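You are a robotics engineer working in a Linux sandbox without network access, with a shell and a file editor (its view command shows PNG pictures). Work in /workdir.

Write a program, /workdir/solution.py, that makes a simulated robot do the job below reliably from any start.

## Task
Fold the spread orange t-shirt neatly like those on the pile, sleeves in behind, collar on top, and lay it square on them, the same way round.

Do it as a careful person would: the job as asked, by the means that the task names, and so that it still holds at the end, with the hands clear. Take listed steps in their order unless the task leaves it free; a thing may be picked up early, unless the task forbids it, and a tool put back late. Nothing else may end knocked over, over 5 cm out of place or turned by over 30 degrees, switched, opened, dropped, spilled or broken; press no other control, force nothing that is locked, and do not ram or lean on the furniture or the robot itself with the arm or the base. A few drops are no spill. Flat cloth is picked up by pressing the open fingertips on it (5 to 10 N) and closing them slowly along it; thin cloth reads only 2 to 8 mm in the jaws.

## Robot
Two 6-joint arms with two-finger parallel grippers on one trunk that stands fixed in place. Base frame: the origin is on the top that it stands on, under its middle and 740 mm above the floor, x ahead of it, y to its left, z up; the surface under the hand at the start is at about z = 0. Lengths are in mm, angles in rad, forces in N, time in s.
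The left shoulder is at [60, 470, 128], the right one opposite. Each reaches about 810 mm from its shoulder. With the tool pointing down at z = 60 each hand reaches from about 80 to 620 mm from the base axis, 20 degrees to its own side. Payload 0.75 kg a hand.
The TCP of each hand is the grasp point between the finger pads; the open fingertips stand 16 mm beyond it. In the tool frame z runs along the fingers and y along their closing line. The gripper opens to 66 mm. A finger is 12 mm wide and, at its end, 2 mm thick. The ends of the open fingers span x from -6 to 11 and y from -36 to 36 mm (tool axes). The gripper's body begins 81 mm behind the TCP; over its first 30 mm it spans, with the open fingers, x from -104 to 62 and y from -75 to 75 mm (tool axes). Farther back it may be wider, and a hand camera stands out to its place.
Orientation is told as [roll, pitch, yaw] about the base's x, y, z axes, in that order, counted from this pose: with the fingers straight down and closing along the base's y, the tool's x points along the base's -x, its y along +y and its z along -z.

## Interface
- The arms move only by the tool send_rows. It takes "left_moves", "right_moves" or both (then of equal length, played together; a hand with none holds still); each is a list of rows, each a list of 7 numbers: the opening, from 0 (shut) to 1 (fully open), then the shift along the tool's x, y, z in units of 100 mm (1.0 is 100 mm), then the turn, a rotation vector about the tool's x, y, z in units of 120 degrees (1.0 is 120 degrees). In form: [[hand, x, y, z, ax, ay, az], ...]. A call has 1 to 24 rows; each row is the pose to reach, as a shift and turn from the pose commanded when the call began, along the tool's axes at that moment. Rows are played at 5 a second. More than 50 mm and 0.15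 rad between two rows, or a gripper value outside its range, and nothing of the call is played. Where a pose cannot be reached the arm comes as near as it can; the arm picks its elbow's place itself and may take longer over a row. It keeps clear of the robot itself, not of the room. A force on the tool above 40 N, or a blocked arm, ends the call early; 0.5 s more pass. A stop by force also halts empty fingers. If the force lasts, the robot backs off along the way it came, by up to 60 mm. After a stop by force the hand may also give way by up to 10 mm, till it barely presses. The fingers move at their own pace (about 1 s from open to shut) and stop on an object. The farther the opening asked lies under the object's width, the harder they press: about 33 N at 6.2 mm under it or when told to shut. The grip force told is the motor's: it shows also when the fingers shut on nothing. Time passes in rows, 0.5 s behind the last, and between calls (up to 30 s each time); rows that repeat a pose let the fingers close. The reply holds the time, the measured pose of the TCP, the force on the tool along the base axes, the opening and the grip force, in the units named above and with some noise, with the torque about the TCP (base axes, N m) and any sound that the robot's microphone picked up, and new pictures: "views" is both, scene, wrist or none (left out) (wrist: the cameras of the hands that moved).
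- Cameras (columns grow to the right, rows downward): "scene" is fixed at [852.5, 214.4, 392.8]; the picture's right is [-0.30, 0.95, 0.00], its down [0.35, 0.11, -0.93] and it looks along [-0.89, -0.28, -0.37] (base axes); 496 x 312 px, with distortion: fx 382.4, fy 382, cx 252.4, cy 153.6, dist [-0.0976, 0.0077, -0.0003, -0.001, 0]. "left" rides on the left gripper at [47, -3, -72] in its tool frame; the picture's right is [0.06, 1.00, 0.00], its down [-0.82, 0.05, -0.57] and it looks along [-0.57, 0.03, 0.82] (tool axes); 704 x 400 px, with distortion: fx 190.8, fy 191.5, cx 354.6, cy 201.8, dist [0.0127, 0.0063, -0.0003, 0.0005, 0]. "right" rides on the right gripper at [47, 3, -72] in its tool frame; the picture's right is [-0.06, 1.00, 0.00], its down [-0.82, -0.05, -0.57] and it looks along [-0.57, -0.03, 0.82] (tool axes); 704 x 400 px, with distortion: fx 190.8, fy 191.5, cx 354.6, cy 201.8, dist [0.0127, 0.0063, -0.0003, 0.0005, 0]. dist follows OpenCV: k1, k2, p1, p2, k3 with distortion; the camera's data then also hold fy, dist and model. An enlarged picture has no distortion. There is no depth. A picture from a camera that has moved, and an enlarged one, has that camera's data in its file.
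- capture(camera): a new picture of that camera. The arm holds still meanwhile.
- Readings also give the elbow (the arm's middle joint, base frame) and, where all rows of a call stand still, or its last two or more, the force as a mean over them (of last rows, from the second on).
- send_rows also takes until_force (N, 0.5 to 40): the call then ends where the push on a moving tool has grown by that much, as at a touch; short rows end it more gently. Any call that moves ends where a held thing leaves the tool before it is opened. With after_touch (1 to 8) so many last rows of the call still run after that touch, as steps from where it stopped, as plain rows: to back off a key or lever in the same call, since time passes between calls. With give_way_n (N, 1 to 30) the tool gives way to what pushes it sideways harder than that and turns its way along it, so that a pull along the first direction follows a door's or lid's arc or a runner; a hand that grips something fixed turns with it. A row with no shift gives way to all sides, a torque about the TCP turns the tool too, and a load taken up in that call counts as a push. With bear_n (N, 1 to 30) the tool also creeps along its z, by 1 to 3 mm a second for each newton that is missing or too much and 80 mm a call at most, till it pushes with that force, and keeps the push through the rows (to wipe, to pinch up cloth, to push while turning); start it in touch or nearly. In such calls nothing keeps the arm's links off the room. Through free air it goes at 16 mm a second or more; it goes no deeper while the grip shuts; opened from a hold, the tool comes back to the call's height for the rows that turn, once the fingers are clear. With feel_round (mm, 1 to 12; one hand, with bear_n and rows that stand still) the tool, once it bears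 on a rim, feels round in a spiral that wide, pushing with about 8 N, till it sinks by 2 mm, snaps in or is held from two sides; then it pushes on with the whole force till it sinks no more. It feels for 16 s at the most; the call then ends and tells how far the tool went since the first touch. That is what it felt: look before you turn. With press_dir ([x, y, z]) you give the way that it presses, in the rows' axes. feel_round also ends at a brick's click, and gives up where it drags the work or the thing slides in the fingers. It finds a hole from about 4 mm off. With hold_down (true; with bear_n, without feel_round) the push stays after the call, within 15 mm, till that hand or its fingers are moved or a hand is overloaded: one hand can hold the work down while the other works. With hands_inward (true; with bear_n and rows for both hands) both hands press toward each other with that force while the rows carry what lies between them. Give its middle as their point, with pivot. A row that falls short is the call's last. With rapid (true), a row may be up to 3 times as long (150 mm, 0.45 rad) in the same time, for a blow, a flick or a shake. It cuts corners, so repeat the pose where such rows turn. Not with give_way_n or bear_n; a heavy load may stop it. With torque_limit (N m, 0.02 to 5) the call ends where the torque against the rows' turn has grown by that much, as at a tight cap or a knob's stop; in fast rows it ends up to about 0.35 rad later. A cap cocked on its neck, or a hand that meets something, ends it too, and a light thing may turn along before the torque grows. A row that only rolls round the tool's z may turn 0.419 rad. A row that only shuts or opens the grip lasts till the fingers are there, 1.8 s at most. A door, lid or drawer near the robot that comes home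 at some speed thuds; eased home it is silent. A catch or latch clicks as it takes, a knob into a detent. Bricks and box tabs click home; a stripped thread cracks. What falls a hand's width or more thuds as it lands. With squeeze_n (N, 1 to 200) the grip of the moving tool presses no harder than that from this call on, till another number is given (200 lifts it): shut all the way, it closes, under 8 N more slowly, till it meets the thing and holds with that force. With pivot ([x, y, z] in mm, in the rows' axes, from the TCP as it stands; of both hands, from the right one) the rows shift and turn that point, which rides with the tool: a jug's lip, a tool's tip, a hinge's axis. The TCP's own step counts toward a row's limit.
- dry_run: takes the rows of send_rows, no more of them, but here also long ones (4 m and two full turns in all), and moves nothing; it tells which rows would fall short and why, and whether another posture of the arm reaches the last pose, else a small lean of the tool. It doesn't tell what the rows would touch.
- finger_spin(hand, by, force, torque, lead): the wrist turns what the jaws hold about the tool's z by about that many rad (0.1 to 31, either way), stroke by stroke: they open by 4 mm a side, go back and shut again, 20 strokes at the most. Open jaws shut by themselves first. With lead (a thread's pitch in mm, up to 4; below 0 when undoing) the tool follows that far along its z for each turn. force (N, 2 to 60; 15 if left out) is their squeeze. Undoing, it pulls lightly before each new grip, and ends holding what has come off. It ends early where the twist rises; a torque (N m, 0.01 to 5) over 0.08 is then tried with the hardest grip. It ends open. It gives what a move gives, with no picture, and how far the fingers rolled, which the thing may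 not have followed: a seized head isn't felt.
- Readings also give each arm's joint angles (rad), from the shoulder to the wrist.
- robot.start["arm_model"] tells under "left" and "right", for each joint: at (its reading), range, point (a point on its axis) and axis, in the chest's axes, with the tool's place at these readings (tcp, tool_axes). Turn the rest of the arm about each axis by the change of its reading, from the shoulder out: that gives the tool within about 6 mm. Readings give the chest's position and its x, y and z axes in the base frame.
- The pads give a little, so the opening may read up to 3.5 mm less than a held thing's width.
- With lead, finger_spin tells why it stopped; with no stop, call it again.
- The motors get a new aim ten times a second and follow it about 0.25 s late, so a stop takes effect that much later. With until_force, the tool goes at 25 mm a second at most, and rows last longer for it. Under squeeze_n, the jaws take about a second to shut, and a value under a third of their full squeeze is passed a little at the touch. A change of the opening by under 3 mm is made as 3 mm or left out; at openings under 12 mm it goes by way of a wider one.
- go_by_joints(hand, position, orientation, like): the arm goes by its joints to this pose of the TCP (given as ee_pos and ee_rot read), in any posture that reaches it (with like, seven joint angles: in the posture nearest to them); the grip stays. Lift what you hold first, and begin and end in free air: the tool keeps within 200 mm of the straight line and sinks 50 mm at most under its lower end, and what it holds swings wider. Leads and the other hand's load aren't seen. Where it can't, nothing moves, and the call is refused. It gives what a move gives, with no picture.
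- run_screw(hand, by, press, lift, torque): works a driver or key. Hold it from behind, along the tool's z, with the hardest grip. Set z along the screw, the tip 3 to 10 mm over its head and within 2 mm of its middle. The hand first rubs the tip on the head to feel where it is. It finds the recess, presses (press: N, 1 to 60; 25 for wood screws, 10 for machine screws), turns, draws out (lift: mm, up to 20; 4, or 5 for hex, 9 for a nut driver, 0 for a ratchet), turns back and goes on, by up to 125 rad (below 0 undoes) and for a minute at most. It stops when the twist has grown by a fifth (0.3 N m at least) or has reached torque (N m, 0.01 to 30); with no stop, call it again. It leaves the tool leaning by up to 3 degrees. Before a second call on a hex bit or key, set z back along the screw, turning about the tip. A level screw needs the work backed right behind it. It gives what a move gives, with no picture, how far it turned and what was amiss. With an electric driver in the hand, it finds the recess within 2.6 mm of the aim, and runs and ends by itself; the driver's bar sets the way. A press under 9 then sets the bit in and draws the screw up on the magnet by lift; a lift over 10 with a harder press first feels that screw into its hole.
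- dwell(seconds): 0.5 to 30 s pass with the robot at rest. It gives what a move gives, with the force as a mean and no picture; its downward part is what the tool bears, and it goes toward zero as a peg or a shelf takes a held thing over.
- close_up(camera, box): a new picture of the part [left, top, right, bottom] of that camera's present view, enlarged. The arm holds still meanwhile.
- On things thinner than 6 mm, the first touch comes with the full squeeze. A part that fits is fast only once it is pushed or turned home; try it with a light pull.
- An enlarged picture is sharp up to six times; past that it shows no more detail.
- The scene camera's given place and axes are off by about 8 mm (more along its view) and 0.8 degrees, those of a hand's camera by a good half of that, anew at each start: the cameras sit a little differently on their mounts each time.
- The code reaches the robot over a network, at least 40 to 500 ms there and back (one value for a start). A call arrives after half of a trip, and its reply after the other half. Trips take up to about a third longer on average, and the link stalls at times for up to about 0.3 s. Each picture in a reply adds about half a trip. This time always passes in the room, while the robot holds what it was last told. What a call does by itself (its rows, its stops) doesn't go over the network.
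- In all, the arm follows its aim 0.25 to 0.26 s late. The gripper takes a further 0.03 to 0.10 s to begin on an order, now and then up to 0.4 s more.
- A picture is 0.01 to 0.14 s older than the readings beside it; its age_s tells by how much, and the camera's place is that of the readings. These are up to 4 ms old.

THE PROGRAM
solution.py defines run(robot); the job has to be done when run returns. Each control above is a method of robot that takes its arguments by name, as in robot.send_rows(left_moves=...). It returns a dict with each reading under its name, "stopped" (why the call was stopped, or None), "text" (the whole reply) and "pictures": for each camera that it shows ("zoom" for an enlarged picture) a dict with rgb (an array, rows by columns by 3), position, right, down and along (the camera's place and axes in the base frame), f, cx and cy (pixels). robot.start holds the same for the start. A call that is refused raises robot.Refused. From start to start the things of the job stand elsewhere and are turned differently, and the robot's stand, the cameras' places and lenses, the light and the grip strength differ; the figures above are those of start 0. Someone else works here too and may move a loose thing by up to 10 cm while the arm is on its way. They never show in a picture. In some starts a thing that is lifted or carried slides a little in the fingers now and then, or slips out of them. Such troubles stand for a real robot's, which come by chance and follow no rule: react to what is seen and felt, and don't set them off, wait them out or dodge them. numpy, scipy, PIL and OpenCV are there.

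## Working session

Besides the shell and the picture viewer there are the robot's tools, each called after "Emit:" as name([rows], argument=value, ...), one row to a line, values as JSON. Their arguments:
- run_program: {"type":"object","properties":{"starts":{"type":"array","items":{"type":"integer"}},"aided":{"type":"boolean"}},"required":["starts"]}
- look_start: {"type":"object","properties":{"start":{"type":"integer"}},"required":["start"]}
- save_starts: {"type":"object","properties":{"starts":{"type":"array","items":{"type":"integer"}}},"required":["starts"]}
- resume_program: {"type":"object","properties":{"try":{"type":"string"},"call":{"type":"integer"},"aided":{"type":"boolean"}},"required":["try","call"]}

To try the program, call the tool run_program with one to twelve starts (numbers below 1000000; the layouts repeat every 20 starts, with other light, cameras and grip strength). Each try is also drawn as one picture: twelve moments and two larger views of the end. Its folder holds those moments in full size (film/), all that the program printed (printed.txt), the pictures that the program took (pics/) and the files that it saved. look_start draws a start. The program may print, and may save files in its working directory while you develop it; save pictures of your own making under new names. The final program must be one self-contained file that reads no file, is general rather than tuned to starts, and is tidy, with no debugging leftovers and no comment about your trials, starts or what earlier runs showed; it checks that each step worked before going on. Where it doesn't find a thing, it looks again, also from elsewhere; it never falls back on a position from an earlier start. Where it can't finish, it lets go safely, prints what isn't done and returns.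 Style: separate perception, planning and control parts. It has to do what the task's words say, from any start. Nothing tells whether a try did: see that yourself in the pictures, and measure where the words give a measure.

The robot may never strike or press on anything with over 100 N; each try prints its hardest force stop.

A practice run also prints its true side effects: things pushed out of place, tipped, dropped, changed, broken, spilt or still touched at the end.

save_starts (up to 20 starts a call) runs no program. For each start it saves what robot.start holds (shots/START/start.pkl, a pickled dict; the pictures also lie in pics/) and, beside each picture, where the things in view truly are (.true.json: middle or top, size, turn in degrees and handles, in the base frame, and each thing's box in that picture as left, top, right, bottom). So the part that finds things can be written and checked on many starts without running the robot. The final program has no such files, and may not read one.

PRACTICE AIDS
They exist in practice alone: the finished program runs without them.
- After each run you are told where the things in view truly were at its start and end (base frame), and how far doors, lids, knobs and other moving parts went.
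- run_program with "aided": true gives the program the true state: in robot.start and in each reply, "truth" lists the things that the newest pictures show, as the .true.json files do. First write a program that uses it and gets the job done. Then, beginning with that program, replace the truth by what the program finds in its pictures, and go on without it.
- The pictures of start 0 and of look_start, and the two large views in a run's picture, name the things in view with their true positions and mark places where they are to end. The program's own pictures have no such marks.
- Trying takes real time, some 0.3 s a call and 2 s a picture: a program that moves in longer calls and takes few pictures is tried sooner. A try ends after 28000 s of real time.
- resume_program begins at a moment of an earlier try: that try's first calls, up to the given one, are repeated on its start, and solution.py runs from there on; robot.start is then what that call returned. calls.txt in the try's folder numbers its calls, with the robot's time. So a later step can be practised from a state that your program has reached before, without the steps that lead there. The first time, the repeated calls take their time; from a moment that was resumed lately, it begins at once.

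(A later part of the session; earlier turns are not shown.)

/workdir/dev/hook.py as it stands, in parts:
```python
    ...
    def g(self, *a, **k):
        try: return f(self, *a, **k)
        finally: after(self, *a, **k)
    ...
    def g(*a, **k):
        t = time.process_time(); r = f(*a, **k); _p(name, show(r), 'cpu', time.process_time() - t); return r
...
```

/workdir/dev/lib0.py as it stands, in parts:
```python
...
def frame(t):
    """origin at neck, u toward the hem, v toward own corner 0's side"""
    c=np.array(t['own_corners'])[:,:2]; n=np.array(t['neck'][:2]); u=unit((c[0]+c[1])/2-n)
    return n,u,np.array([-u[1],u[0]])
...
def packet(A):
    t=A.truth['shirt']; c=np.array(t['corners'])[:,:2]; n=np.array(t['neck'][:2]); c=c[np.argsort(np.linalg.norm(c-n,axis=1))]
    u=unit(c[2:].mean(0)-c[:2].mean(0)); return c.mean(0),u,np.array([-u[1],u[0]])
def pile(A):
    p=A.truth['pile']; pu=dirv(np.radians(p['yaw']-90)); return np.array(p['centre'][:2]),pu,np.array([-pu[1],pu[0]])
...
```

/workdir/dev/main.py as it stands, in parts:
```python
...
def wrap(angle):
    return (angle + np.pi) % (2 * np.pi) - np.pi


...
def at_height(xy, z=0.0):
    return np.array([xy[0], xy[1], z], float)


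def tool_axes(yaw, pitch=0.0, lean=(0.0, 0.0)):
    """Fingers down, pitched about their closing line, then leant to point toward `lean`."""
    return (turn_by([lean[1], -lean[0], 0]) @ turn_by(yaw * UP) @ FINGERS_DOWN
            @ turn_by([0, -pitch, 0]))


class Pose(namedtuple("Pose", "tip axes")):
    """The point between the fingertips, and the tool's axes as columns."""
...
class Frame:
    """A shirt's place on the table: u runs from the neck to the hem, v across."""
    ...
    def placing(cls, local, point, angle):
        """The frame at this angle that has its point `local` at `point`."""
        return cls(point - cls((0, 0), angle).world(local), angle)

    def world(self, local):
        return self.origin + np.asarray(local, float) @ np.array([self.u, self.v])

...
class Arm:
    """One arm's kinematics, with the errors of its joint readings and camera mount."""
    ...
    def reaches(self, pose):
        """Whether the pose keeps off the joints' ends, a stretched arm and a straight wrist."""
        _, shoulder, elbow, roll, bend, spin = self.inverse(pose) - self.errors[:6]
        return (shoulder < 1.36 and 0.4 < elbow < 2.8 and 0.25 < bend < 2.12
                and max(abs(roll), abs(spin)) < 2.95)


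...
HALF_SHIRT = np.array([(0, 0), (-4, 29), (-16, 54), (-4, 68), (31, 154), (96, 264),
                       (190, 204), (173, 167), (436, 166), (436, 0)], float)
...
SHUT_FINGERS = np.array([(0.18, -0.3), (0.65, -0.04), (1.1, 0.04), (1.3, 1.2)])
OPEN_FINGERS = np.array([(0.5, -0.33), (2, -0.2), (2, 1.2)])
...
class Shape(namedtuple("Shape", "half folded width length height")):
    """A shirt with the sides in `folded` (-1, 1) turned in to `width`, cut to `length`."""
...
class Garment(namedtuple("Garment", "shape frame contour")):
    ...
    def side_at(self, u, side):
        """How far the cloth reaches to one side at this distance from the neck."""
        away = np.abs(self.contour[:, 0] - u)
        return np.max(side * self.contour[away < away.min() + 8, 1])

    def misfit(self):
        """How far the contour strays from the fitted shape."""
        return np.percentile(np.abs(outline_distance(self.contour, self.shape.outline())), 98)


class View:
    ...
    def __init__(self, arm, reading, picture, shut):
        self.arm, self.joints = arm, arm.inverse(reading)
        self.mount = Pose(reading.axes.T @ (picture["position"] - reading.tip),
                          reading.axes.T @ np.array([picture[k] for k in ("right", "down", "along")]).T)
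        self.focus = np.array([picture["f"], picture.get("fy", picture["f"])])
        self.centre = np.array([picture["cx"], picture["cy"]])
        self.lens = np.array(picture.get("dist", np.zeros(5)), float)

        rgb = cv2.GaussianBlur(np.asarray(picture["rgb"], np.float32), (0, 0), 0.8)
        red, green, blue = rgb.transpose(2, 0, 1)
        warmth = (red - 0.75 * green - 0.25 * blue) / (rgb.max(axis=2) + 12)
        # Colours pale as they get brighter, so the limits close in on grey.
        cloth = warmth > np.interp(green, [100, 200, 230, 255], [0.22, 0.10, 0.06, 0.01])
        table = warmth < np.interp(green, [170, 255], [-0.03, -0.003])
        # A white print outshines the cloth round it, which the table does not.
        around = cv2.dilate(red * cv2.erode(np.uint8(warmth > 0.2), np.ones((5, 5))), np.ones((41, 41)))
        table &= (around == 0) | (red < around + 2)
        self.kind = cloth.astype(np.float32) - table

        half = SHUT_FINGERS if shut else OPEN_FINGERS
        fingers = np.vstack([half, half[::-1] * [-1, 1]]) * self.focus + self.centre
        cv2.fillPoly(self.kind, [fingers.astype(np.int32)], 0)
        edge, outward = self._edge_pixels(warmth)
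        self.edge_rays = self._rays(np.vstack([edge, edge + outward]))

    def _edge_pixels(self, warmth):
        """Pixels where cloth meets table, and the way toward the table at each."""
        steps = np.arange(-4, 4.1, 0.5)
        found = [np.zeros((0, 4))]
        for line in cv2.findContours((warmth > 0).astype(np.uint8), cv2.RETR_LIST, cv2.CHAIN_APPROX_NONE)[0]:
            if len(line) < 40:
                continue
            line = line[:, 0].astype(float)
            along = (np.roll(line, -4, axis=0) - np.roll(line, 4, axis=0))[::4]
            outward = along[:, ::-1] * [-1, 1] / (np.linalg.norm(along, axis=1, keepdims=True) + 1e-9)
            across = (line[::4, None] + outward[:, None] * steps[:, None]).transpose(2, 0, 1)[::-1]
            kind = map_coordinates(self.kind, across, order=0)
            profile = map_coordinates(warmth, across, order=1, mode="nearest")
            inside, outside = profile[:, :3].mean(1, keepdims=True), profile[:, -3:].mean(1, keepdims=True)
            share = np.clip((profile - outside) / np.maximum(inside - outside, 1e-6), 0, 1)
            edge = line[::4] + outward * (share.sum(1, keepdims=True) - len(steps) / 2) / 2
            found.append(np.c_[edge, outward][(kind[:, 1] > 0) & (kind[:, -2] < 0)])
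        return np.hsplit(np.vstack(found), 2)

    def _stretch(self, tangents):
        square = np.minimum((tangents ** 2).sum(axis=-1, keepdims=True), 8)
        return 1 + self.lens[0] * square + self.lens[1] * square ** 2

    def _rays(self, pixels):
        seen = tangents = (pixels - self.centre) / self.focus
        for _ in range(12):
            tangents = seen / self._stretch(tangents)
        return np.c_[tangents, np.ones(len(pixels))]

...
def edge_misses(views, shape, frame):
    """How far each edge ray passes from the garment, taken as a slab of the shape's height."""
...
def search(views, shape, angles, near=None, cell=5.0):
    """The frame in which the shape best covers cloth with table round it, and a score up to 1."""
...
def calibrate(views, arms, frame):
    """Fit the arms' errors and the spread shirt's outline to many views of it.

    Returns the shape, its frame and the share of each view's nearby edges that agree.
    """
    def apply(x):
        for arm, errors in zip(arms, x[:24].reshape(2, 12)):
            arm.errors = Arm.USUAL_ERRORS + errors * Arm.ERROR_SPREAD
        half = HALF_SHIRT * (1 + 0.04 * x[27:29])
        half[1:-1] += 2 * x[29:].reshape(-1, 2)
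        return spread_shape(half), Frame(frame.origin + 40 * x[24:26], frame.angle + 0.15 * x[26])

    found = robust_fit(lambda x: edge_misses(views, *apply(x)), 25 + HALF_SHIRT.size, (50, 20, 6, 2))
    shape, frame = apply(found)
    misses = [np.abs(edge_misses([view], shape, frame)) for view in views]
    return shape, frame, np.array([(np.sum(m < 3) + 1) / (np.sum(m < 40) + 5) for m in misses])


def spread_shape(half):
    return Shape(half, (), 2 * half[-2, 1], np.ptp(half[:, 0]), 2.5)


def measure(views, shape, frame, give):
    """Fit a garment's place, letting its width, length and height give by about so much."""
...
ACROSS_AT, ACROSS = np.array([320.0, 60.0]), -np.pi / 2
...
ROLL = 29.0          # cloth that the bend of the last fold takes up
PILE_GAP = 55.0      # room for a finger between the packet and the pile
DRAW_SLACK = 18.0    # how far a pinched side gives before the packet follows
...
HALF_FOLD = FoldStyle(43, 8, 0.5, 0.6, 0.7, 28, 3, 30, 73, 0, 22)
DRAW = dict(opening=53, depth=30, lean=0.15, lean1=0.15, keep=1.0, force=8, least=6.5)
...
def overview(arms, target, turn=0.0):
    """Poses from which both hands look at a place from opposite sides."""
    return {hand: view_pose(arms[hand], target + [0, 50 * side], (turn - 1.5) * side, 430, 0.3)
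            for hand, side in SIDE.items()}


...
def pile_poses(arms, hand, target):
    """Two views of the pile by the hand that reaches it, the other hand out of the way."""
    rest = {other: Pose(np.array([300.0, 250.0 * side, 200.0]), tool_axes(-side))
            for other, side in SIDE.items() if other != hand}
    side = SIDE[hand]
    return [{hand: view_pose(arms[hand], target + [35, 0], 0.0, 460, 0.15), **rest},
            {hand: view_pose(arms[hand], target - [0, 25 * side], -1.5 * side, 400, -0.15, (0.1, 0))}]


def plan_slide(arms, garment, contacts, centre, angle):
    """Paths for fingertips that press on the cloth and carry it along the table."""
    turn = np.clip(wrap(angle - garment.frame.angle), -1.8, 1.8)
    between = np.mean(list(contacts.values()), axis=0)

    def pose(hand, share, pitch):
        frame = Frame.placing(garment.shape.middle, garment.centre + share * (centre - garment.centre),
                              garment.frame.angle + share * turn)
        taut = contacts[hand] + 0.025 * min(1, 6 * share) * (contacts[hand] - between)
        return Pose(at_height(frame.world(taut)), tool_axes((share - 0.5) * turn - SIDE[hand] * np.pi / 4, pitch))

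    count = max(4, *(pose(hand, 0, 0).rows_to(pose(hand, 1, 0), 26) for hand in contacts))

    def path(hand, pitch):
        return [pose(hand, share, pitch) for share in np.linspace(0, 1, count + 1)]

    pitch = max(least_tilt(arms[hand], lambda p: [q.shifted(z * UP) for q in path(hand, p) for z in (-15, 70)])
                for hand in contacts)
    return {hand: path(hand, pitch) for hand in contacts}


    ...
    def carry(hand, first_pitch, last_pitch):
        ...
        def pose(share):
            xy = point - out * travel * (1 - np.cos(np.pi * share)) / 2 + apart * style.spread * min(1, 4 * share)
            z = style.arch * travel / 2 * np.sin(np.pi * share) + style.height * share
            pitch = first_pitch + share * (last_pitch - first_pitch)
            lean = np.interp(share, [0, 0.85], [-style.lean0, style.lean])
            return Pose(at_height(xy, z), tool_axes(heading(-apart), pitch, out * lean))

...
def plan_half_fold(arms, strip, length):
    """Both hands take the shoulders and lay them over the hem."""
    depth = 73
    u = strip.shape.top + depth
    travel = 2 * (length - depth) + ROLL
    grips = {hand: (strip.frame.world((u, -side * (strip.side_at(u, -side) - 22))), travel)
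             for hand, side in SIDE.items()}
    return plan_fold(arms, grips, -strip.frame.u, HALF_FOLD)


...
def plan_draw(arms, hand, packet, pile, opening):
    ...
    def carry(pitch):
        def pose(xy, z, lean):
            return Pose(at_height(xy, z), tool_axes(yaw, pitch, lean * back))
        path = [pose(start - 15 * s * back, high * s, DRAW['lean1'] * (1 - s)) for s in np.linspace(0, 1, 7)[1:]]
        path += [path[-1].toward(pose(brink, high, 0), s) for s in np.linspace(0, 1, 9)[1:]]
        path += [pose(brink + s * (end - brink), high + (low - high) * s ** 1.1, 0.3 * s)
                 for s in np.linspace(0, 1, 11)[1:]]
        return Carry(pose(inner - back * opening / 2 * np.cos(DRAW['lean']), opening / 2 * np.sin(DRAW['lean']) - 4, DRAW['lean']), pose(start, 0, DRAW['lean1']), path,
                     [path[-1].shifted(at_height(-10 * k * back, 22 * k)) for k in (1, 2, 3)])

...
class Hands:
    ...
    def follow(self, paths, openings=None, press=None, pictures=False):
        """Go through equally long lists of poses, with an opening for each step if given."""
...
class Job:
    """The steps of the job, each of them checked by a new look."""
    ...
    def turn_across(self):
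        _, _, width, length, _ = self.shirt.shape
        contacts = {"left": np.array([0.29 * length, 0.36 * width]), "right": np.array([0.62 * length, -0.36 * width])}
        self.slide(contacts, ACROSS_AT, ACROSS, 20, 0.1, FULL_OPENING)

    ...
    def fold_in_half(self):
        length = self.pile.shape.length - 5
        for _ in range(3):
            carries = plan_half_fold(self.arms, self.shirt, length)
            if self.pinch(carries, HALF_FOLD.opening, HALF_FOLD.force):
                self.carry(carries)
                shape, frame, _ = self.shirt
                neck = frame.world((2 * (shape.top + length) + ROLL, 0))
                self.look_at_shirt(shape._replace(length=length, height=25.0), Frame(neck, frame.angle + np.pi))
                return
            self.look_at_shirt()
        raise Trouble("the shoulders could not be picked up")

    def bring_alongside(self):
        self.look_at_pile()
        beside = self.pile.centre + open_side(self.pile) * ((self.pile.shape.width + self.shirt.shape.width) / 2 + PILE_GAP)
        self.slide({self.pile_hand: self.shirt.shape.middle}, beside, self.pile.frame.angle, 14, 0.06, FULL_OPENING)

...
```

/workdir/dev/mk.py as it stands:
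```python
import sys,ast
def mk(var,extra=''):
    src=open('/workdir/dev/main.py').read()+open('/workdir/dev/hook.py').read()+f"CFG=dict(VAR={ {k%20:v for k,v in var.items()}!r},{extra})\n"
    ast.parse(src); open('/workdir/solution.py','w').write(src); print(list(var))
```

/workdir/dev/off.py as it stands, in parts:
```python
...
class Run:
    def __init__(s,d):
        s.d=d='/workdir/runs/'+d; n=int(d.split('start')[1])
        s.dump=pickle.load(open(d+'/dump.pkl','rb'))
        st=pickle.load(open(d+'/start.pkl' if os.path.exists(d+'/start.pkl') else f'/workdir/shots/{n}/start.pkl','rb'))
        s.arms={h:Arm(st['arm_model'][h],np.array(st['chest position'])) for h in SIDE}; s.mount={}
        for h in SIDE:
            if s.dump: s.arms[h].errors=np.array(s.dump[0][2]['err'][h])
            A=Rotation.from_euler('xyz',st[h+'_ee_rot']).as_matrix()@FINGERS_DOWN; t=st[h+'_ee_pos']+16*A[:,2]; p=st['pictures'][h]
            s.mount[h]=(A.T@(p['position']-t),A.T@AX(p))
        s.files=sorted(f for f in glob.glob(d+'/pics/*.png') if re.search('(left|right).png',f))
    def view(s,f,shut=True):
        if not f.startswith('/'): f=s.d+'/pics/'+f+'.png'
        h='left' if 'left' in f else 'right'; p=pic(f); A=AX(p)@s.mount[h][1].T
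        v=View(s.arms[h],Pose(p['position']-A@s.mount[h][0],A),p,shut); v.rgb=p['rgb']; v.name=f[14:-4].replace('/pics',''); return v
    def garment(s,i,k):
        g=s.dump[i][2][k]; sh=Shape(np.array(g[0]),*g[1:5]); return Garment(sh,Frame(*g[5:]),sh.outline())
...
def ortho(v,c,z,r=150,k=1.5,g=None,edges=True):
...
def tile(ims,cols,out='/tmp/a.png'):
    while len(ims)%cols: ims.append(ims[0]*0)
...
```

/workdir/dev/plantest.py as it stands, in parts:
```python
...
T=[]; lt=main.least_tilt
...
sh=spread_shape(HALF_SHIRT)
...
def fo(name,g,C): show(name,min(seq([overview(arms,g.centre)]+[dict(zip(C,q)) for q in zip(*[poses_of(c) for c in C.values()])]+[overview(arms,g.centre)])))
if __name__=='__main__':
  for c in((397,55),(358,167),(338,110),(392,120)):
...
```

View /tmp/a.png

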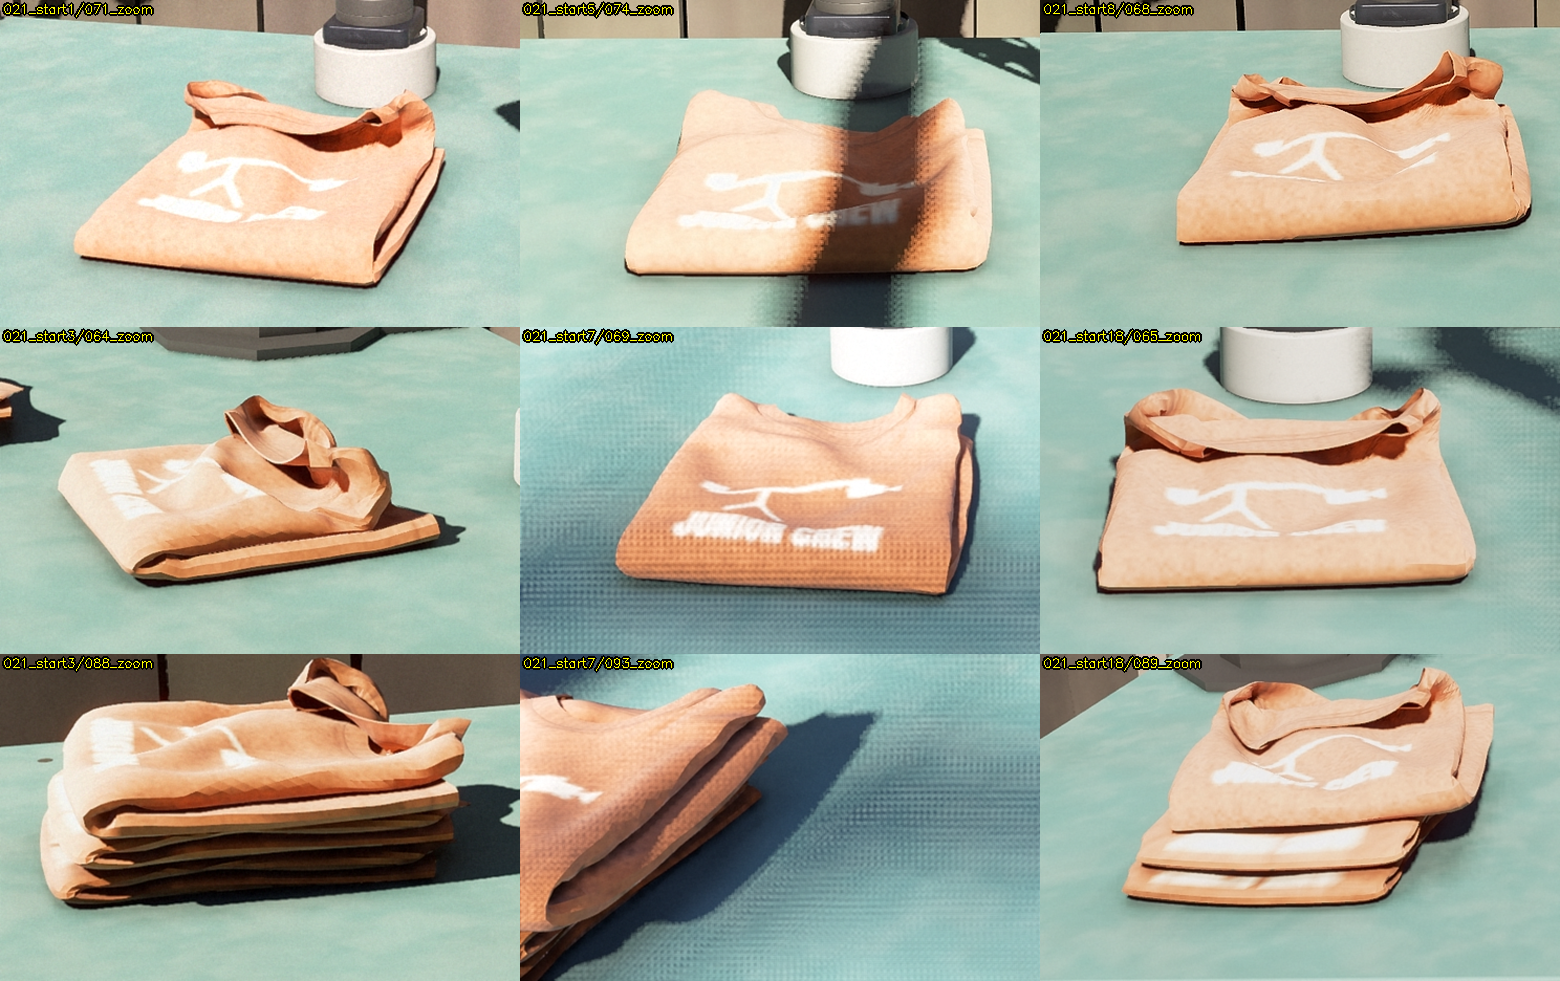

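```bash
cd /workdir; cat > dev/x1.py <<'E'

def _carry(self, carries, press=None):
    for a, b in ((0, 3), (3, 7), (7, 11), (11, 15)):
        self.hands.follow({hand: carry.path[a:b] for hand, carry in carries.items()})
    self.hands.follow({hand: carry.path[-1:] * 3 for hand, carry in carries.items()}, [32] * 10)
    self.hands.follow({hand: carry.leave[:2] for hand, carry in carries.items()}, [32] * 10)
    self.hands.follow({hand: carry.leave[2:] for hand, carry in carries.items()}, [32] * 10)
Job.carry = _carry
E
python3 dev/res.py 021_start3 6 "last=7,film=90,SET=dict(HALF_FOLD=dict(depth=40,opening=46,lean=.8,height=30,lean0=.08))" dev/x1.py; grep -n "depth" dev/main.py
```

```text
call 37
381:        depth = cell * cv2.distanceTransform(region, cv2.DIST_L2, 3)
382:        return (depth > 15) & (depth < 32)
404:FoldStyle = namedtuple("FoldStyle", "opening force pitch arch lean height spread stroke depth lean0 inset")
407:DRAW = dict(opening=53, depth=30, lean=0.15, lean1=0.15, keep=1.0, force=8, least=6.5)
518:    depth = 73
519:    u = strip.shape.top + depth
520:    travel = 2 * (length - depth) + ROLL
535:    held = packet.shape.middle + [0, side * (packet.side_at(packet.shape.middle[0], side) - DRAW['depth'])]
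```

```bash
cd /workdir; cat > dev/t1.py <<'E'
from off import *
ims=[]
for n in(1,8):
    R=Run(f'021_start{n}'); g=R.garment(1,'pile')
    V=[R.view(f) for f in [f for f in R.files if 'right' in f][9:11]]
    ims+=[ortho(v,g.centre,35,g=g,k=1.5) for v in V]
R=Run('021_start0'); F=[f for f in R.files if 'right' in f]
for f in (F[12],F[14]):
    ims+=[ortho(R.view(q),(330,0),2,r=375,k=.6,edges=False) for q in (f.replace('right','left'),f)]
tile(ims,4)
E
python3 dev/t1.py; for d in runs/019* runs/021*; do echo $d $(grep -A40 "== turn_across" $d/log.txt | sed '/== fold_near/,$d' | grep -E "measure|TRUTH" | sed 's/.*c \(\[.*\]\) neck.* a \(.*\) WLH.*misfit \(.*\) ext.*/\1 \2 mf \3/; s/.*top_z.: \([0-9]*\).*/top \1/'); done
```

```text
runs/019_start11 [321.5 49.9] -85.8 mf 16.0 top 10
runs/019_start13 [326. 51.7] -86.9 mf 12.9 top 10
runs/019_start14 [324.4 54.3] -87.7 mf 4.5 top 9
runs/019_start17 [329.5 55.1] -86.4 mf 18.0 top 11
runs/019_start4 [327.7 57.6] -87.4 mf 14.1 top 8
runs/019_start6 [324.1 52.9] -87.6 mf 4.2 top 9
runs/021_start0 [319.8 39.1] -83.6 mf 22.4 [317.2 60.1] -89.7 mf 40.9 top 32
runs/021_start1 [325.1 53.9] -88.3 mf 3.3 top 10
runs/021_start11 [322.4 51.1] -86.0 mf 18.0 top 10
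runs/021_start14 [325. 54.9] -87.4 mf 3.9 top 9
runs/021_start17 [328.7 54. ] -86.5 mf 11.2 top 9
runs/021_start18 [324.2 55.7] -87.3 mf 2.9 top 9
runs/021_start2 [329.8 49.9] -85.4 mf 27.0 top 15
runs/021_start3 [329.9 52.4] -87.0 mf 18.8 top 11
runs/021_start4 [326.6 57.8] -87.0 mf 17.1 top 9
runs/021_start5 [328.2 51.1] -86.5 mf 3.6 top 13
runs/021_start7 [325.1 57.5] -87.5 mf 14.2 top 9
runs/021_start8 [325.7 51. ] -86.3 mf 12.1 top 10
```

View /tmp/a.png

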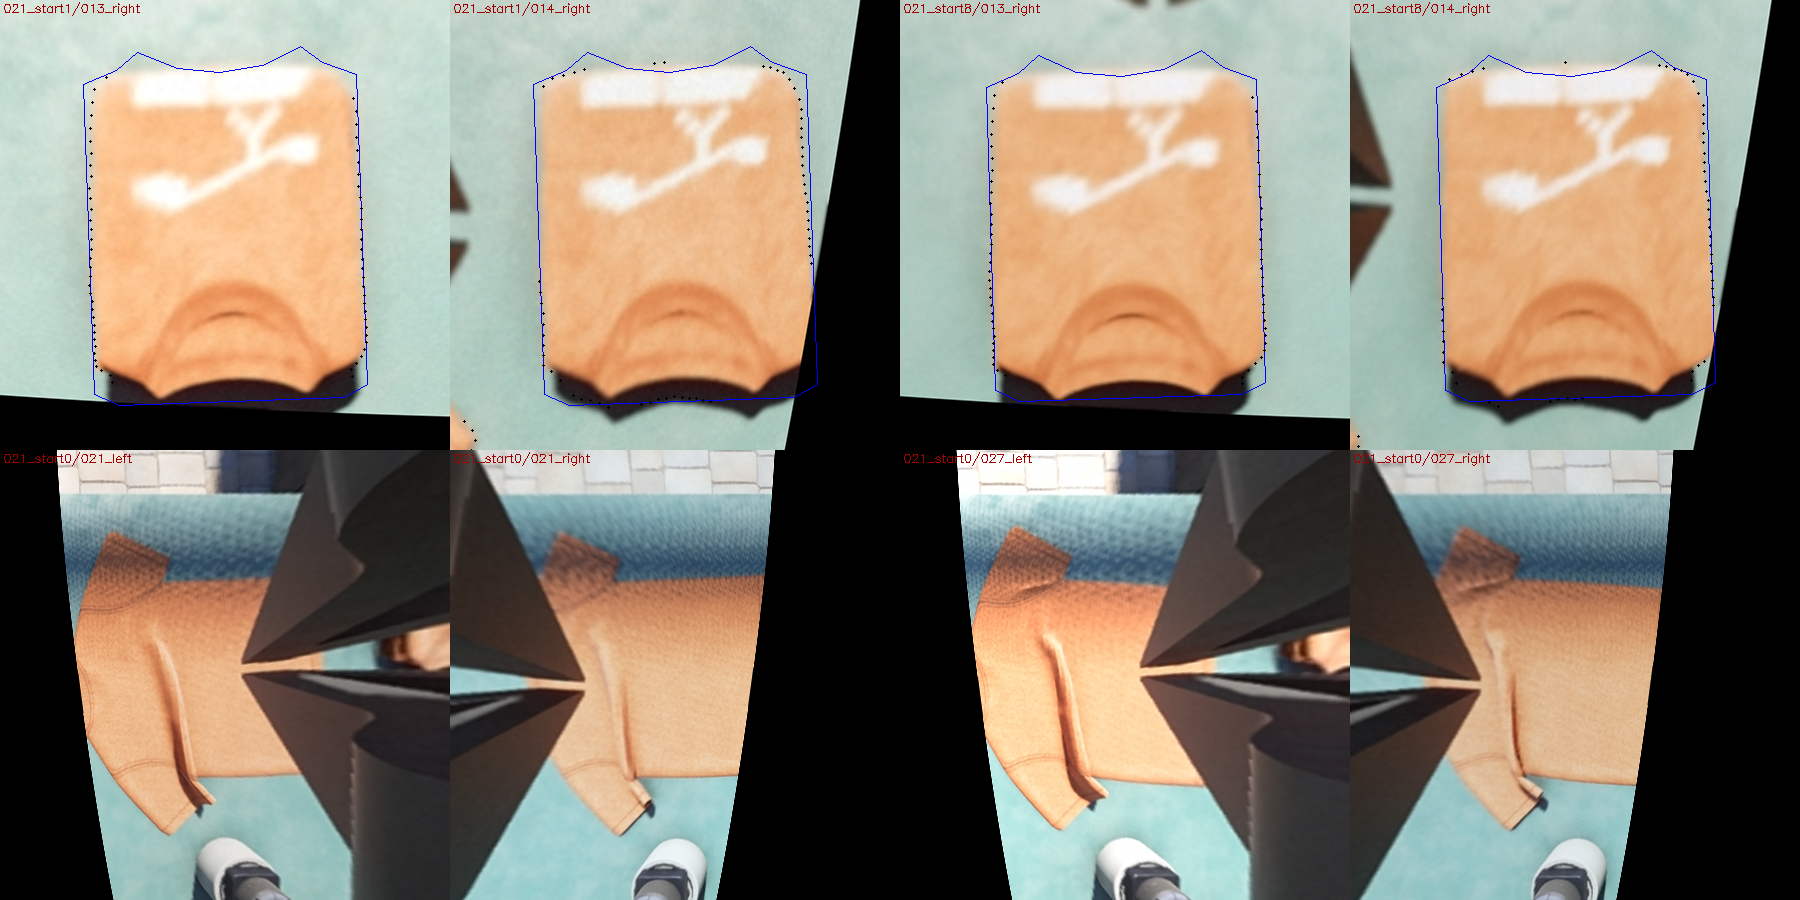

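```bash
cd /workdir; cp dev/main.py dev/main_021.py; python3 - <<'E'
s=open('dev/main.py').read()
a=s.index("        warmth = (red - 0.75"); b=s.index("        # A white print")
s=s[:a]+'''        orange = red - 0.75 * green - 0.25 * blue
        warmth = orange / (rgb.max(axis=2) + 12)
        # The cloth tints deep shadows, and all colours pale as they get brighter.
        levels = [45, 100, 200, 230, 255]
        upper = np.interp(green, levels, [0.29, 0.2, 0.1, 0.06, 0.01])
        lower = np.interp(green, levels, [0.22, -0.02, -0.02, -0.01, -0.003])
        cloth, table = warmth > upper, warmth < lower
'''+s[b:]
s=s.replace("np.uint8(warmth > 0.2)","np.uint8(cloth & (warmth > 0.2))")
s=s.replace("self._edge_pixels(warmth)","self._edge_pixels(warmth > (upper + lower) / 2, orange)").replace("def _edge_pixels(self, warmth):","def _edge_pixels(self, cloth, orange):")
s=s.replace("cv2.findContours((warmth > 0).astype(np.uint8)","cv2.findContours(np.uint8(cloth)").replace("map_coordinates(warmth, across","map_coordinates(orange, across")
s=s.replace("target + [35, 0], 0.0, 460","target + [15, 0], 0.0, 480").replace("target - [0, 25 * side], -1.5 * side, 400","target - [0, 10 * side], -1.5 * side, 420")
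s=s.replace("    depth = 73\n","    depth = HALF_FOLD.depth\n").replace("strip.side_at(u, -side) - 22","strip.side_at(u + 20, -side) - HALF_FOLD.inset")
s=s.replace('''        """Whether the pose keeps off the joints' ends, a stretched arm and a straight wrist."""
''','''        """Whether the pose keeps off the joints' ends, a stretched arm or wrist and the trunk."""
        motor = pose.tip + np.array([(-104, -30, -127), (-104, 30, -127)]) @ pose.axes.T
''').replace("and max(abs(roll), abs(spin)) < 2.95)","and max(abs(roll), abs(spin)) < 2.95 and np.hypot(*motor.T[:2]).min() > 50)")
s=s.replace('''np.array([0.29 * length, 0.36 * width]), "right": np.array([0.62 * length, -0.36 * width])''','''np.array([0.42 * length, 0.39 * width]), "right": np.array([0.36 * length, -0.39 * width])''')
s=s.replace("target + [0, 50 * side], (turn","target + [0, 70 * side], (turn")
s=s.replace("PILE_GAP = 55.0","PILE_GAP = 62.0").replace("self.pile.frame.angle, 14, 0.06,","self.pile.frame.angle, 20, 0.12,")
s=s.replace("    between = np.mean(list(contacts.values()), axis=0)\n","    between = np.mean(list(contacts.values()), axis=0)\n    shift = (centre - garment.centre) * (1 + 10 / (np.linalg.norm(centre - garment.centre) + 10))\n").replace("garment.centre + share * (centre - garment.centre)","garment.centre + share * shift")
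s=s.replace("ACROSS_AT, ACROSS, 20, 0.1,","ACROSS_AT, ACROSS, 25, 0.13,")
s=s.replace('''        def pose(xy, z, lean):
            return Pose(at_height(xy, z), tool_axes(yaw, pitch, lean * back))
        path = [pose(start - 15 * s * back, high * s, DRAW['lean1'] * (1 - s))''','''        def pose(xy, z, lean, askew=0):
            return Pose(at_height(xy, z), tool_axes(yaw + askew * wrap(packet.frame.angle - pile.frame.angle), pitch, lean * back))
        path = [pose(start - 15 * s * back, high * s, DRAW['lean1'] * (1 - s), 1 - s)''').replace("- 4, DRAW['lean']), pose(start, 0, DRAW['lean1'])","- 4, DRAW['lean'], 1), pose(start, 0, DRAW['lean1'], 1)")
open('dev/main.py','w').write(s)
E
cat > dev/t3.py <<'E'
from off import *
from multiprocessing import Pool
def one(d):
    R=Run(d); T=R.dump[1][3]; c=np.array(T['pile']['centre'][:2])
    for a in R.arms.values(): a.errors=Arm.USUAL_ERRORS
    V=[R.view(f) for f in R.files[2:16]]
    fr,s0=search(V,spread_shape(HALF_SHIRT),np.arange(-np.pi,np.pi,.1)); sh,fr,ag=calibrate(V,list(R.arms.values()),fr)
    e=fr.origin-T['shirt']['neck'][:2]
    guess=Shape(sh.half,(-1,1),.55*sh.width,sh.length/2,35.)
    V=[R.view(f) for f in [f for f in R.files if 'right' in f][8:11]]
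    fr,sc=search(V[:1],guess,np.arange(-np.pi,np.pi,.1))
    F=[measure(V,guess,Frame.placing(guess.middle,fr.world(guess.middle),t),(20,5,8)) for t in(0,np.pi)]; g=F[0]
    C=[np.minimum(edge_misses(V,f.shape,f.frame)**2,100).sum() for f in F]
    return ' '.join(map(str,(d,e,round(ag.min(),2),'pile',round(sc,2),int(C[1]-C[0]),g.centre-c,np.array(g.shape[2:]),round(np.degrees(g.frame.angle),1),round(g.misfit(),1))))
if __name__=='__main__':
    cv2.setNumThreads(1)
    print('\n'.join(Pool(4).map(one,[d[14:] for p in sys.argv[1:] for d in sorted(glob.glob('/workdir/runs/'+p+'*'))])))
E
nproc; OMP_NUM_THREADS=1 python3 dev/t3.py 021 018_start6 018_start1; python3 dev/plantest.py | grep -E "across|half|pile" | cut -c1-100
```

```text
2
021_start0 [ 7.7 -0.8] 0.89 pile 0.59 569 [ 5.1 -0.6] [178.5 213.3  33.2] 1.9 9.4
021_start1 [-3.9  3.1] 0.92 pile 0.63 -261 [-3.3  5.1] [182.4 224.4  25.9] 1.9 8.2
021_start11 [-4.2  0.2] 0.9 pile 0.65 1007 [-5.6 -0.6] [179.8 218.7  29.6] 1.3 5.9
021_start14 [-27.1  12.2] 0.02 pile 0.66 -531 [-10.8  17.7] [172.6 217.5  47.6] 3.8 10.4
021_start17 [-1.4  1.8] 0.91 pile 0.62 834 [-1.3  2.1] [179.8 219.   30.4] 1.4 7.1
021_start18 [-1.7 -0.8] 0.92 pile 0.61 329 [-2.9 -0.7] [183.7 222.1  26.1] 2.1 9.1
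021_start2 [ 3.9 -2. ] 0.81 pile 0.58 763 [2.8 0.2] [178.7 215.7  30.7] 2.0 4.9
021_start3 [-3.7  0.5] 0.92 pile 0.63 793 [-2.8 -0.4] [183.  225.3  24.3] 1.6 6.5
021_start4 [0.4 3.5] 0.78 pile 0.61 1063 [1.2 4. ] [180.1 219.6  31.6] 1.7 7.7
021_start5 [-1.  0.] 0.88 pile 0.67 258 [-6.2 -1.2] [181.9 218.7  33.6] 1.6 8.6
021_start7 [ 3.9 -0.1] 0.91 pile 0.61 1073 [ 4.7 -0.7] [181.5 224.3  27.4] 1.4 5.8
021_start8 [ 0.9 -3.2] 0.9 pile 0.63 135 [-2.3 -6.5] [184.6 228.   21.2] 1.5 6.9
018_start6 [2.8 4.7] 0.12 pile 0.62 421 [-2.7  1.5] [179.8 220.1  33.9] 1.4 7.5
018_start13 [4.9 1. ] 0.92 pile 0.6 556 [ 4.5 -0.3] [176.7 220.4  39.3] 1.7 13.0
018_start16 [7.4 0.4] 0.93 pile 0.62 545 [ 3.  -1.9] [179.1 217.2  32.5] 1.3 7.9
across 108 tilt [0.0, 0.15, 0.0, 0.0, 0.0, 0.0]
across 147 tilt [0.0, 0.45, 0.0, 0.1, 0.0, 0.0]
across 108 tilt [0.0, 0.15, 0.0, 0.0, 0.0, 0.0]
across 140 tilt [0.0, 0.4, 0.0, 0.05, 0.0, 0.0]
half 55 tilt [0.5, 0.5, 0.55, 0.55, 0.0, 0.0, 0.0, 0.0]
half 75 tilt [0.5, 0.7, 0.55, 0.5, 0.0, 0.0, 0.0, 0.0]
half 75 tilt [0.7, 0.5, 0.5, 0.55, 0.0, 0.0, 0.0, 0.0]
half 55 tilt [0.5, 0.5, 0.65, 0.5, 0.0, 0.0, 0.0, 0.0]
half 55 tilt [0.5, 0.5, 0.5, 0.65, 0.0, 0.0, 0.0, 0.0]
pile [array([ 373.45, -297.  ,  384.58]), array([ 406.72, -249.15,  328.65])] tilt [0.0, 0.0]
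pile [array([ 373.45, -347.  ,  384.58]), array([ 406.72, -299.15,  328.65])] tilt [0.0, 0.0]
pile [array([ 418.57, -303.8 ,  380.43]), array([ 439.42, -261.77,  325.66])] tilt [0.05, 0.1]
pile [array([ 296.45, -297.  ,  384.58]), array([ 329.72, -249.15,  328.65])] tilt [0.0, 0.0]
```

```bash
cd /workdir; cat >> dev/off.py <<'E'
def kind(v,box=(0,0,704,240),k=0.9):
    im=v.rgb[:,:,::-1].copy(); im[v.kind>0]=im[v.kind>0]*.75+[0,0,63]; im[v.kind<0]=im[v.kind<0]*.75+[63,0,0]
    im=cv2.resize(im[box[1]:box[3],box[0]:box[2]],None,fx=k,fy=k,interpolation=cv2.INTER_NEAREST)
    t=v.edge_rays[:len(v.edge_rays)//2,:2]
    for p in (t*v._stretch(t)*v.focus+v.centre-box[:2]+.5)*k: cv2.circle(im,tuple(map(int,p)),1,(0,255,0),-1)
    return im
E
cat > dev/t1.py <<'E'
from off import *
R=Run('021_start14'); V=[R.view(f) for f in R.files[2:16]]
g=R.garment(0,'shirt'); print([(int((np.abs(m)<3).sum()),int((np.abs(m)<40).sum()),len(m)) for m in [edge_misses([v],g.shape,g.frame) for v in V]])
ims=[kind(v) for v in V[:6]]
R=Run('018_start6'); V=[R.view(f) for f in R.files[2:16]]
g=R.garment(0,'shirt'); print([(int((np.abs(m)<3).sum()),int((np.abs(m)<40).sum()),len(m)) for m in [edge_misses([v],g.shape,g.frame) for v in V]])
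ims+=[kind(V[6])]
R=Run('021_start1'); V=[R.view(f) for f in [f for f in R.files if 'right' in f][9:11]]
ims+=[kind(V[0],(264,0,440,60),3.6),kind(V[1],(300,40,476,100),3.6)]
print(V[1].rgb[70,405:445:2].T)
tile(ims,3)
E
python3 dev/t1.py
```

```text
[(40, 40, 329), (105, 106, 188), (90, 92, 136), (77, 79, 225), (67, 68, 166), (90, 94, 226), (45, 55, 168), (98, 111, 236), (135, 137, 335), (86, 88, 121), (71, 73, 287), (172, 172, 291), (46, 46, 285), (123, 124, 248)]
[(86, 86, 219), (77, 77, 352), (105, 106, 138), (80, 82, 218), (96, 99, 279), (95, 100, 233), (80, 88, 175), (70, 72, 208), (139, 140, 233), (120, 121, 239), (136, 138, 270), (111, 112, 294), (86, 86, 208), (84, 85, 346)]
[[235 238 237 230 143  53  46  40  39  46 118 167 170 175 178 182 178 179 178 180]
 [167 172 174 170  92  22  23  22  26  47 136 195 197 200 199 204 202 200 200 204]
 [112 122 121 121  63  15  26  27  29  47 130 184 185 187 189 194 190 188 187 191]]
```

View /tmp/a.png

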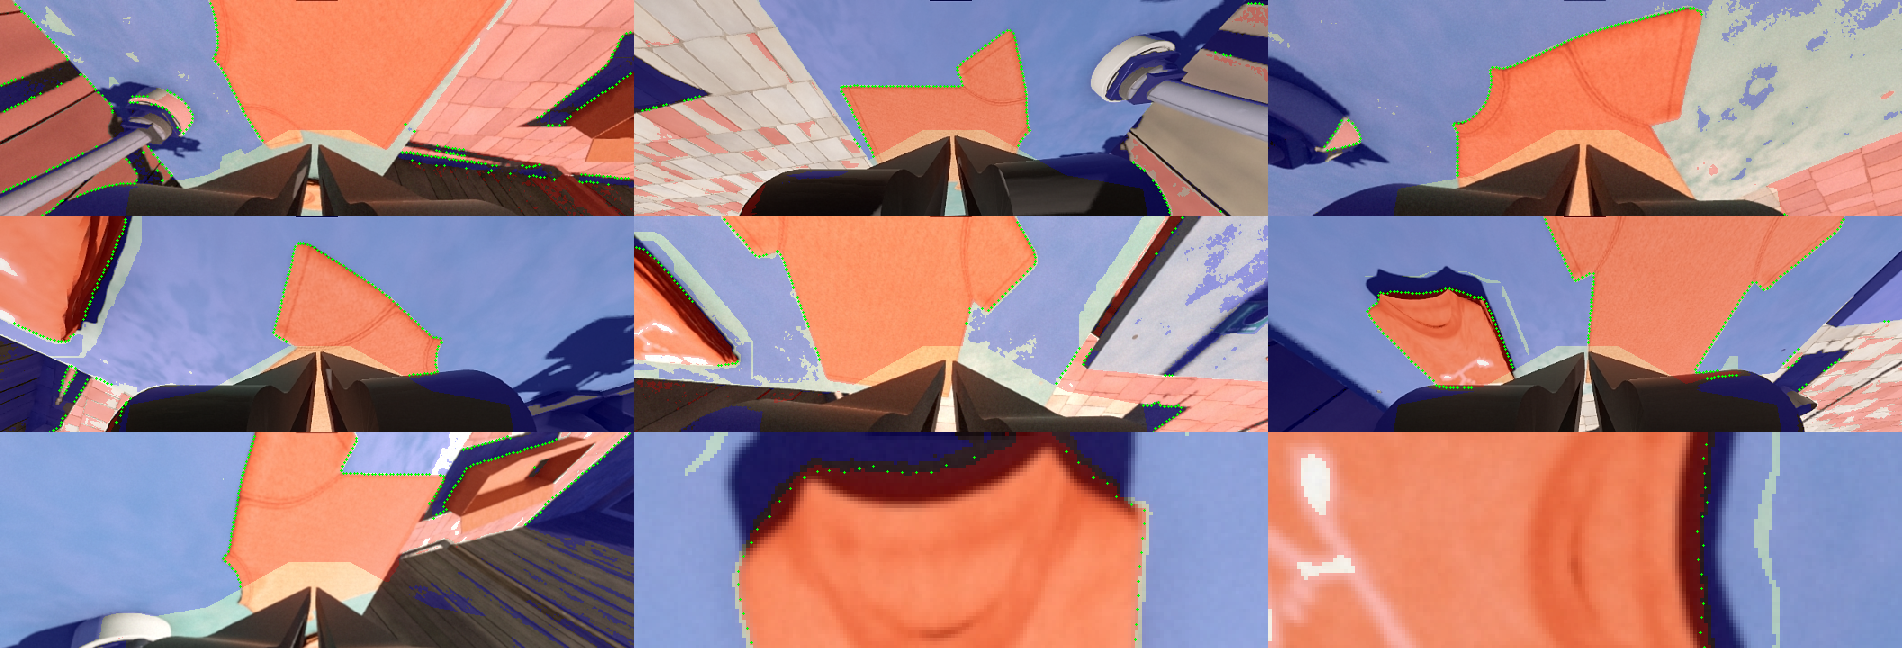

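```bash
cd /workdir; python3 - <<'E'
s=open('dev/main.py').read()
a=s.index("        # The cloth tints deep"); b=s.index("    def _stretch(")
s=s[:a]+'''        # The cloth tints deep shadows, and all colours pale as they get brighter.
        cloth = warmth > np.interp(green, [25, 45, 100, 200, 230, 255], [0.4, 0.26, 0.22, 0.1, 0.06, 0.01])
        table = warmth < np.interp(green, [170, 255], [-0.03, -0.003])
        half = SHUT_FINGERS if shut else OPEN_FINGERS
        fingers = np.vstack([half, half[::-1] * [-1, 1]]) * self.focus + self.centre
        clear = cv2.fillPoly(np.ones_like(orange), [fingers.astype(np.int32)], 0)
        self.kind = clear * cloth - clear * table
        edge, outward = self._edge_pixels(orange, red, clear)
        self.edge_rays = self._rays(np.vstack([edge, edge + outward]))

    def _edge_pixels(self, orange, red, clear):
        """Pixels where the cloth ends, and the way out of it at each."""
        slope = np.dstack([cv2.Sobel(orange, cv2.CV_32F, *axis) for axis in ((1, 0), (0, 1))])
        rows, columns = np.argwhere(cv2.Canny(*cv2.split(np.int16(slope)), 30, 45, L2gradient=True))[::3].T
        pixels, outward = np.c_[columns, rows], -slope[rows, columns]
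        outward /= np.linalg.norm(outward, axis=1, keepdims=True)
        steps = np.arange(-4, 4.1, 0.5)
        across = (pixels[:, None] + outward[:, None] * steps[:, None]).T[::-1]
        orange, red, clear, kind = (map_coordinates(layer, across, order=1) for layer in (orange, red, clear, self.kind))
        inside, outside = orange[:3].mean(axis=0), orange[-3:].mean(axis=0)
        share = np.clip((orange - outside) / np.maximum(inside - outside, 1), 0, 1)
        edge = pixels + outward * (share.sum(axis=0) - len(steps) / 2)[:, None] / 2
        ends = (kind[-2] < -0.5) | (inside > 50) & (outside < 0.33 * inside) & (clear[-2] > 0.5)
        # A white print outshines the cloth beside it, which the table does not.
        keep = (kind[1] > 0.5) & (inside > 12) & ends & (red[-2] < red[1] + 2)
        return edge[keep], outward[keep]

'''+s[b:]
s=s.replace("25 + HALF_SHIRT.size, (50, 20, 6, 2))","25 + HALF_SHIRT.size, (35, 15, 6, 2))")
open('dev/main.py','w').write(s)
E
sed -i 's/Pool(4)/Pool(2)/' dev/t3.py; OMP_NUM_THREADS=1 python3 dev/t3.py 021 018
```

```text
021_start0 [ 7.8 -0.9] 0.88 pile 0.58 1585 [ 7.1 -0.6] [178.7 214.9  32.4] 2.2 8.7
021_start1 [-3.5  3.4] 0.94 pile 0.64 2708 [1. 5.] [181.8 217.   26.9] 2.4 13.5
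021_start11 [-4.4 -0.8] 0.96 pile 0.65 2487 [-5.3 -1.2] [180.3 217.2  28.1] 1.4 7.8
021_start14 [3.3 0.1] 0.91 pile 0.66 1993 [-0.5 -2. ] [177.9 212.6  34.3] 0.7 13.0
021_start17 [-1.5  2.1] 0.94 pile 0.63 1553 [-10.2   2.1] [180.2 197.8  31. ] 2.1 26.0
021_start18 [-1.3 -0.8] 0.94 pile 0.61 1836 [-2.7 -1.2] [180.2 214.8  29.8] 1.8 11.1
021_start2 [ 4.2 -1.9] 0.9 pile 0.58 1639 [3.8 0.1] [179.9 216.3  29.3] 2.1 10.7
021_start3 [-3.6  0.1] 0.96 pile 0.63 2255 [-3.3 -1. ] [180.3 214.4  29.7] 1.8 11.1
021_start4 [0.2 3.6] 0.77 pile 0.62 2667 [1.5 4.1] [180.1 216.7  30.9] 1.9 9.8
021_start5 [-1.   0.1] 0.94 pile 0.67 1175 [-3.4 -0.9] [180.4 215.7  33.5] 2.1 10.9
021_start7 [ 3.7 -0.2] 0.93 pile 0.61 1985 [ 4.2 -0.8] [179.2 218.8  31.2] 1.2 8.8
021_start8 [ 1.8 -3.1] 0.89 pile 0.63 2266 [-0.1 -6.6] [182.4 220.7  24.6] 1.9 9.4
018_start0 [ 6.9 -0.3] 0.89 pile 0.58 1587 [4.4 0.7] [176.4 208.5  38.7] 2.1 9.1
018_start13 [3.6 1.1] 0.92 pile 0.61 1936 [ 1.6 -0.3] [176.4 209.7  40. ] 1.8 11.9
018_start16 [7.9 0.2] 0.95 pile 0.61 1839 [ 4.5 -2.5] [178.7 215.1  32.8] 1.5 12.0
018_start2 [ 4.6 -2. ] 0.86 pile 0.59 1768 [ 3.1 -0.5] [175.6 212.4  38.9] 1.9 6.8
018_start4 [1.2 2.8] 0.76 pile 0.61 1805 [1.  2.8] [177.9 212.4  36.9] 1.7 9.7
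018_start5 [-0.9  0.4] 0.95 pile 0.66 2049 [-3.7 -0.7] [180.  214.7  35. ] 2.1 11.4
018_start6 [-0.2  0.7] 0.81 pile 0.62 1449 [-12.7  -3.6] [178.7 197.7  35.6] 1.6 26.7
018_start7 [ 3.4 -0.2] 0.94 pile 0.62 1769 [ 4.5 -0.8] [178.2 218.4  35. ] 1.4 9.1
```

```bash
cd /workdir; python3 - <<'E'
s=open('dev/main.py').read()
a=s.index("        ends = (kind[-2]"); b=s.index("        return edge[keep]")
s=s[:a]+'''        # A white print outshines the cloth beside it, which the table does not.
        on_table = (kind[-2] < -0.5) & (red[-2] < red[1] + 2)
        on_shadow = (inside > 50) & (outside < 0.33 * inside) & (red[-2] < 0.6 * red[1]) & (clear[-2] > 0.5)
        keep = (kind[1] > 0.5) & (inside > 12) & (on_table | on_shadow)
'''+s[b:]
s=s.replace("length = self.pile.shape.length - 5","length = self.pile.shape.length + 2")
open('dev/main.py','w').write(s)
E
OMP_NUM_THREADS=1 python3 dev/t3.py 021_start17 018_start6; grep -A4 "== find_pile" runs/021_start{0,2}/log.txt | cut -c1-140; ls runs/021_start0/pics | grep -c right.png
cd dev; python3 - <<'E'
from mk import mk
H=[dict(depth=58,opening=40,lean=.75),dict(depth=50,opening=56,lean=.75,lean0=.1),dict(depth=38,opening=46,lean=.75,lean0=.1),dict(depth=42,opening=34,lean=.75,inset=35,pitch=.6)]
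D=[dict(lean=.2,lean1=.45,depth=35,keep=.8),dict(opening=64,lean=.15,lean1=.35,depth=45,keep=.8),dict(opening=64,lean=.15,lean1=.3,depth=48,keep=.5)]
S=[0,1,2,3,4,5,7,8,11,14,17,18]
mk({s:dict(HALF_FOLD=H[i%4],DRAW=D[i%3]) for i,s in enumerate(S)})
E
```

```text
021_start17 [-1.5  2.2] 0.94 pile 0.63 1708 [-0.3  2.6] [180.1 217.9  29.3] 1.8 9.4
018_start6 [-1.2  1.1] 0.85 pile 0.62 1782 [-4.4 -2.2] [178.3 214.9  37.8] 1.5 10.5
runs/021_start0/log.txt:== find_pile
runs/021_start0/log.txt-  28.5 l 14 - [312.4, 320.0, 351.6] err [-2.5, 1.0, 0.0] F [2.0, -0.6, 1.0] gap 2.2 
runs/021_start0/log.txt-  28.5 r 14 - [312.4, -320.0, 351.6] err [-2.8, -4.4, 0.9] F [1.7, 1.5, 1.9] gap 2.2 
runs/021_start0/log.txt-search [ 348. -351.] 0.06 score 0.79 cpu 0.2
runs/021_start0/log.txt-  31.5 r 10 - [407.2, -345.0, 365.2] err [-0.3, -0.3, -0.8] F [-2.7, -0.5, -3.1] gap 2.2 
--
runs/021_start2/log.txt:== find_pile
runs/021_start2/log.txt-  27.0 l 15 - [312.4, 320.0, 351.6] err [-2.4, 0.7, 4.1] F [-1.1, 1.4, -2.7] gap 2.9 
runs/021_start2/log.txt-  27.0 r 15 - [312.4, -320.0, 351.6] err [-3.5, -1.6, 1.6] F [1.3, 1.6, 2.3] gap 2.2 
runs/021_start2/log.txt-search [ 551. -308.] 3.06 score 0.77 cpu 0.2
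runs/021_start2/log.txt-  30.0 r 10 - [417.2, -300.0, 365.2] err [-0.5, -1.0, -0.9] F [-3.2, -1.4, -4.3] gap 2.2 
21
[0, 1, 2, 3, 4, 5, 7, 8, 11, 14, 17, 18]
```

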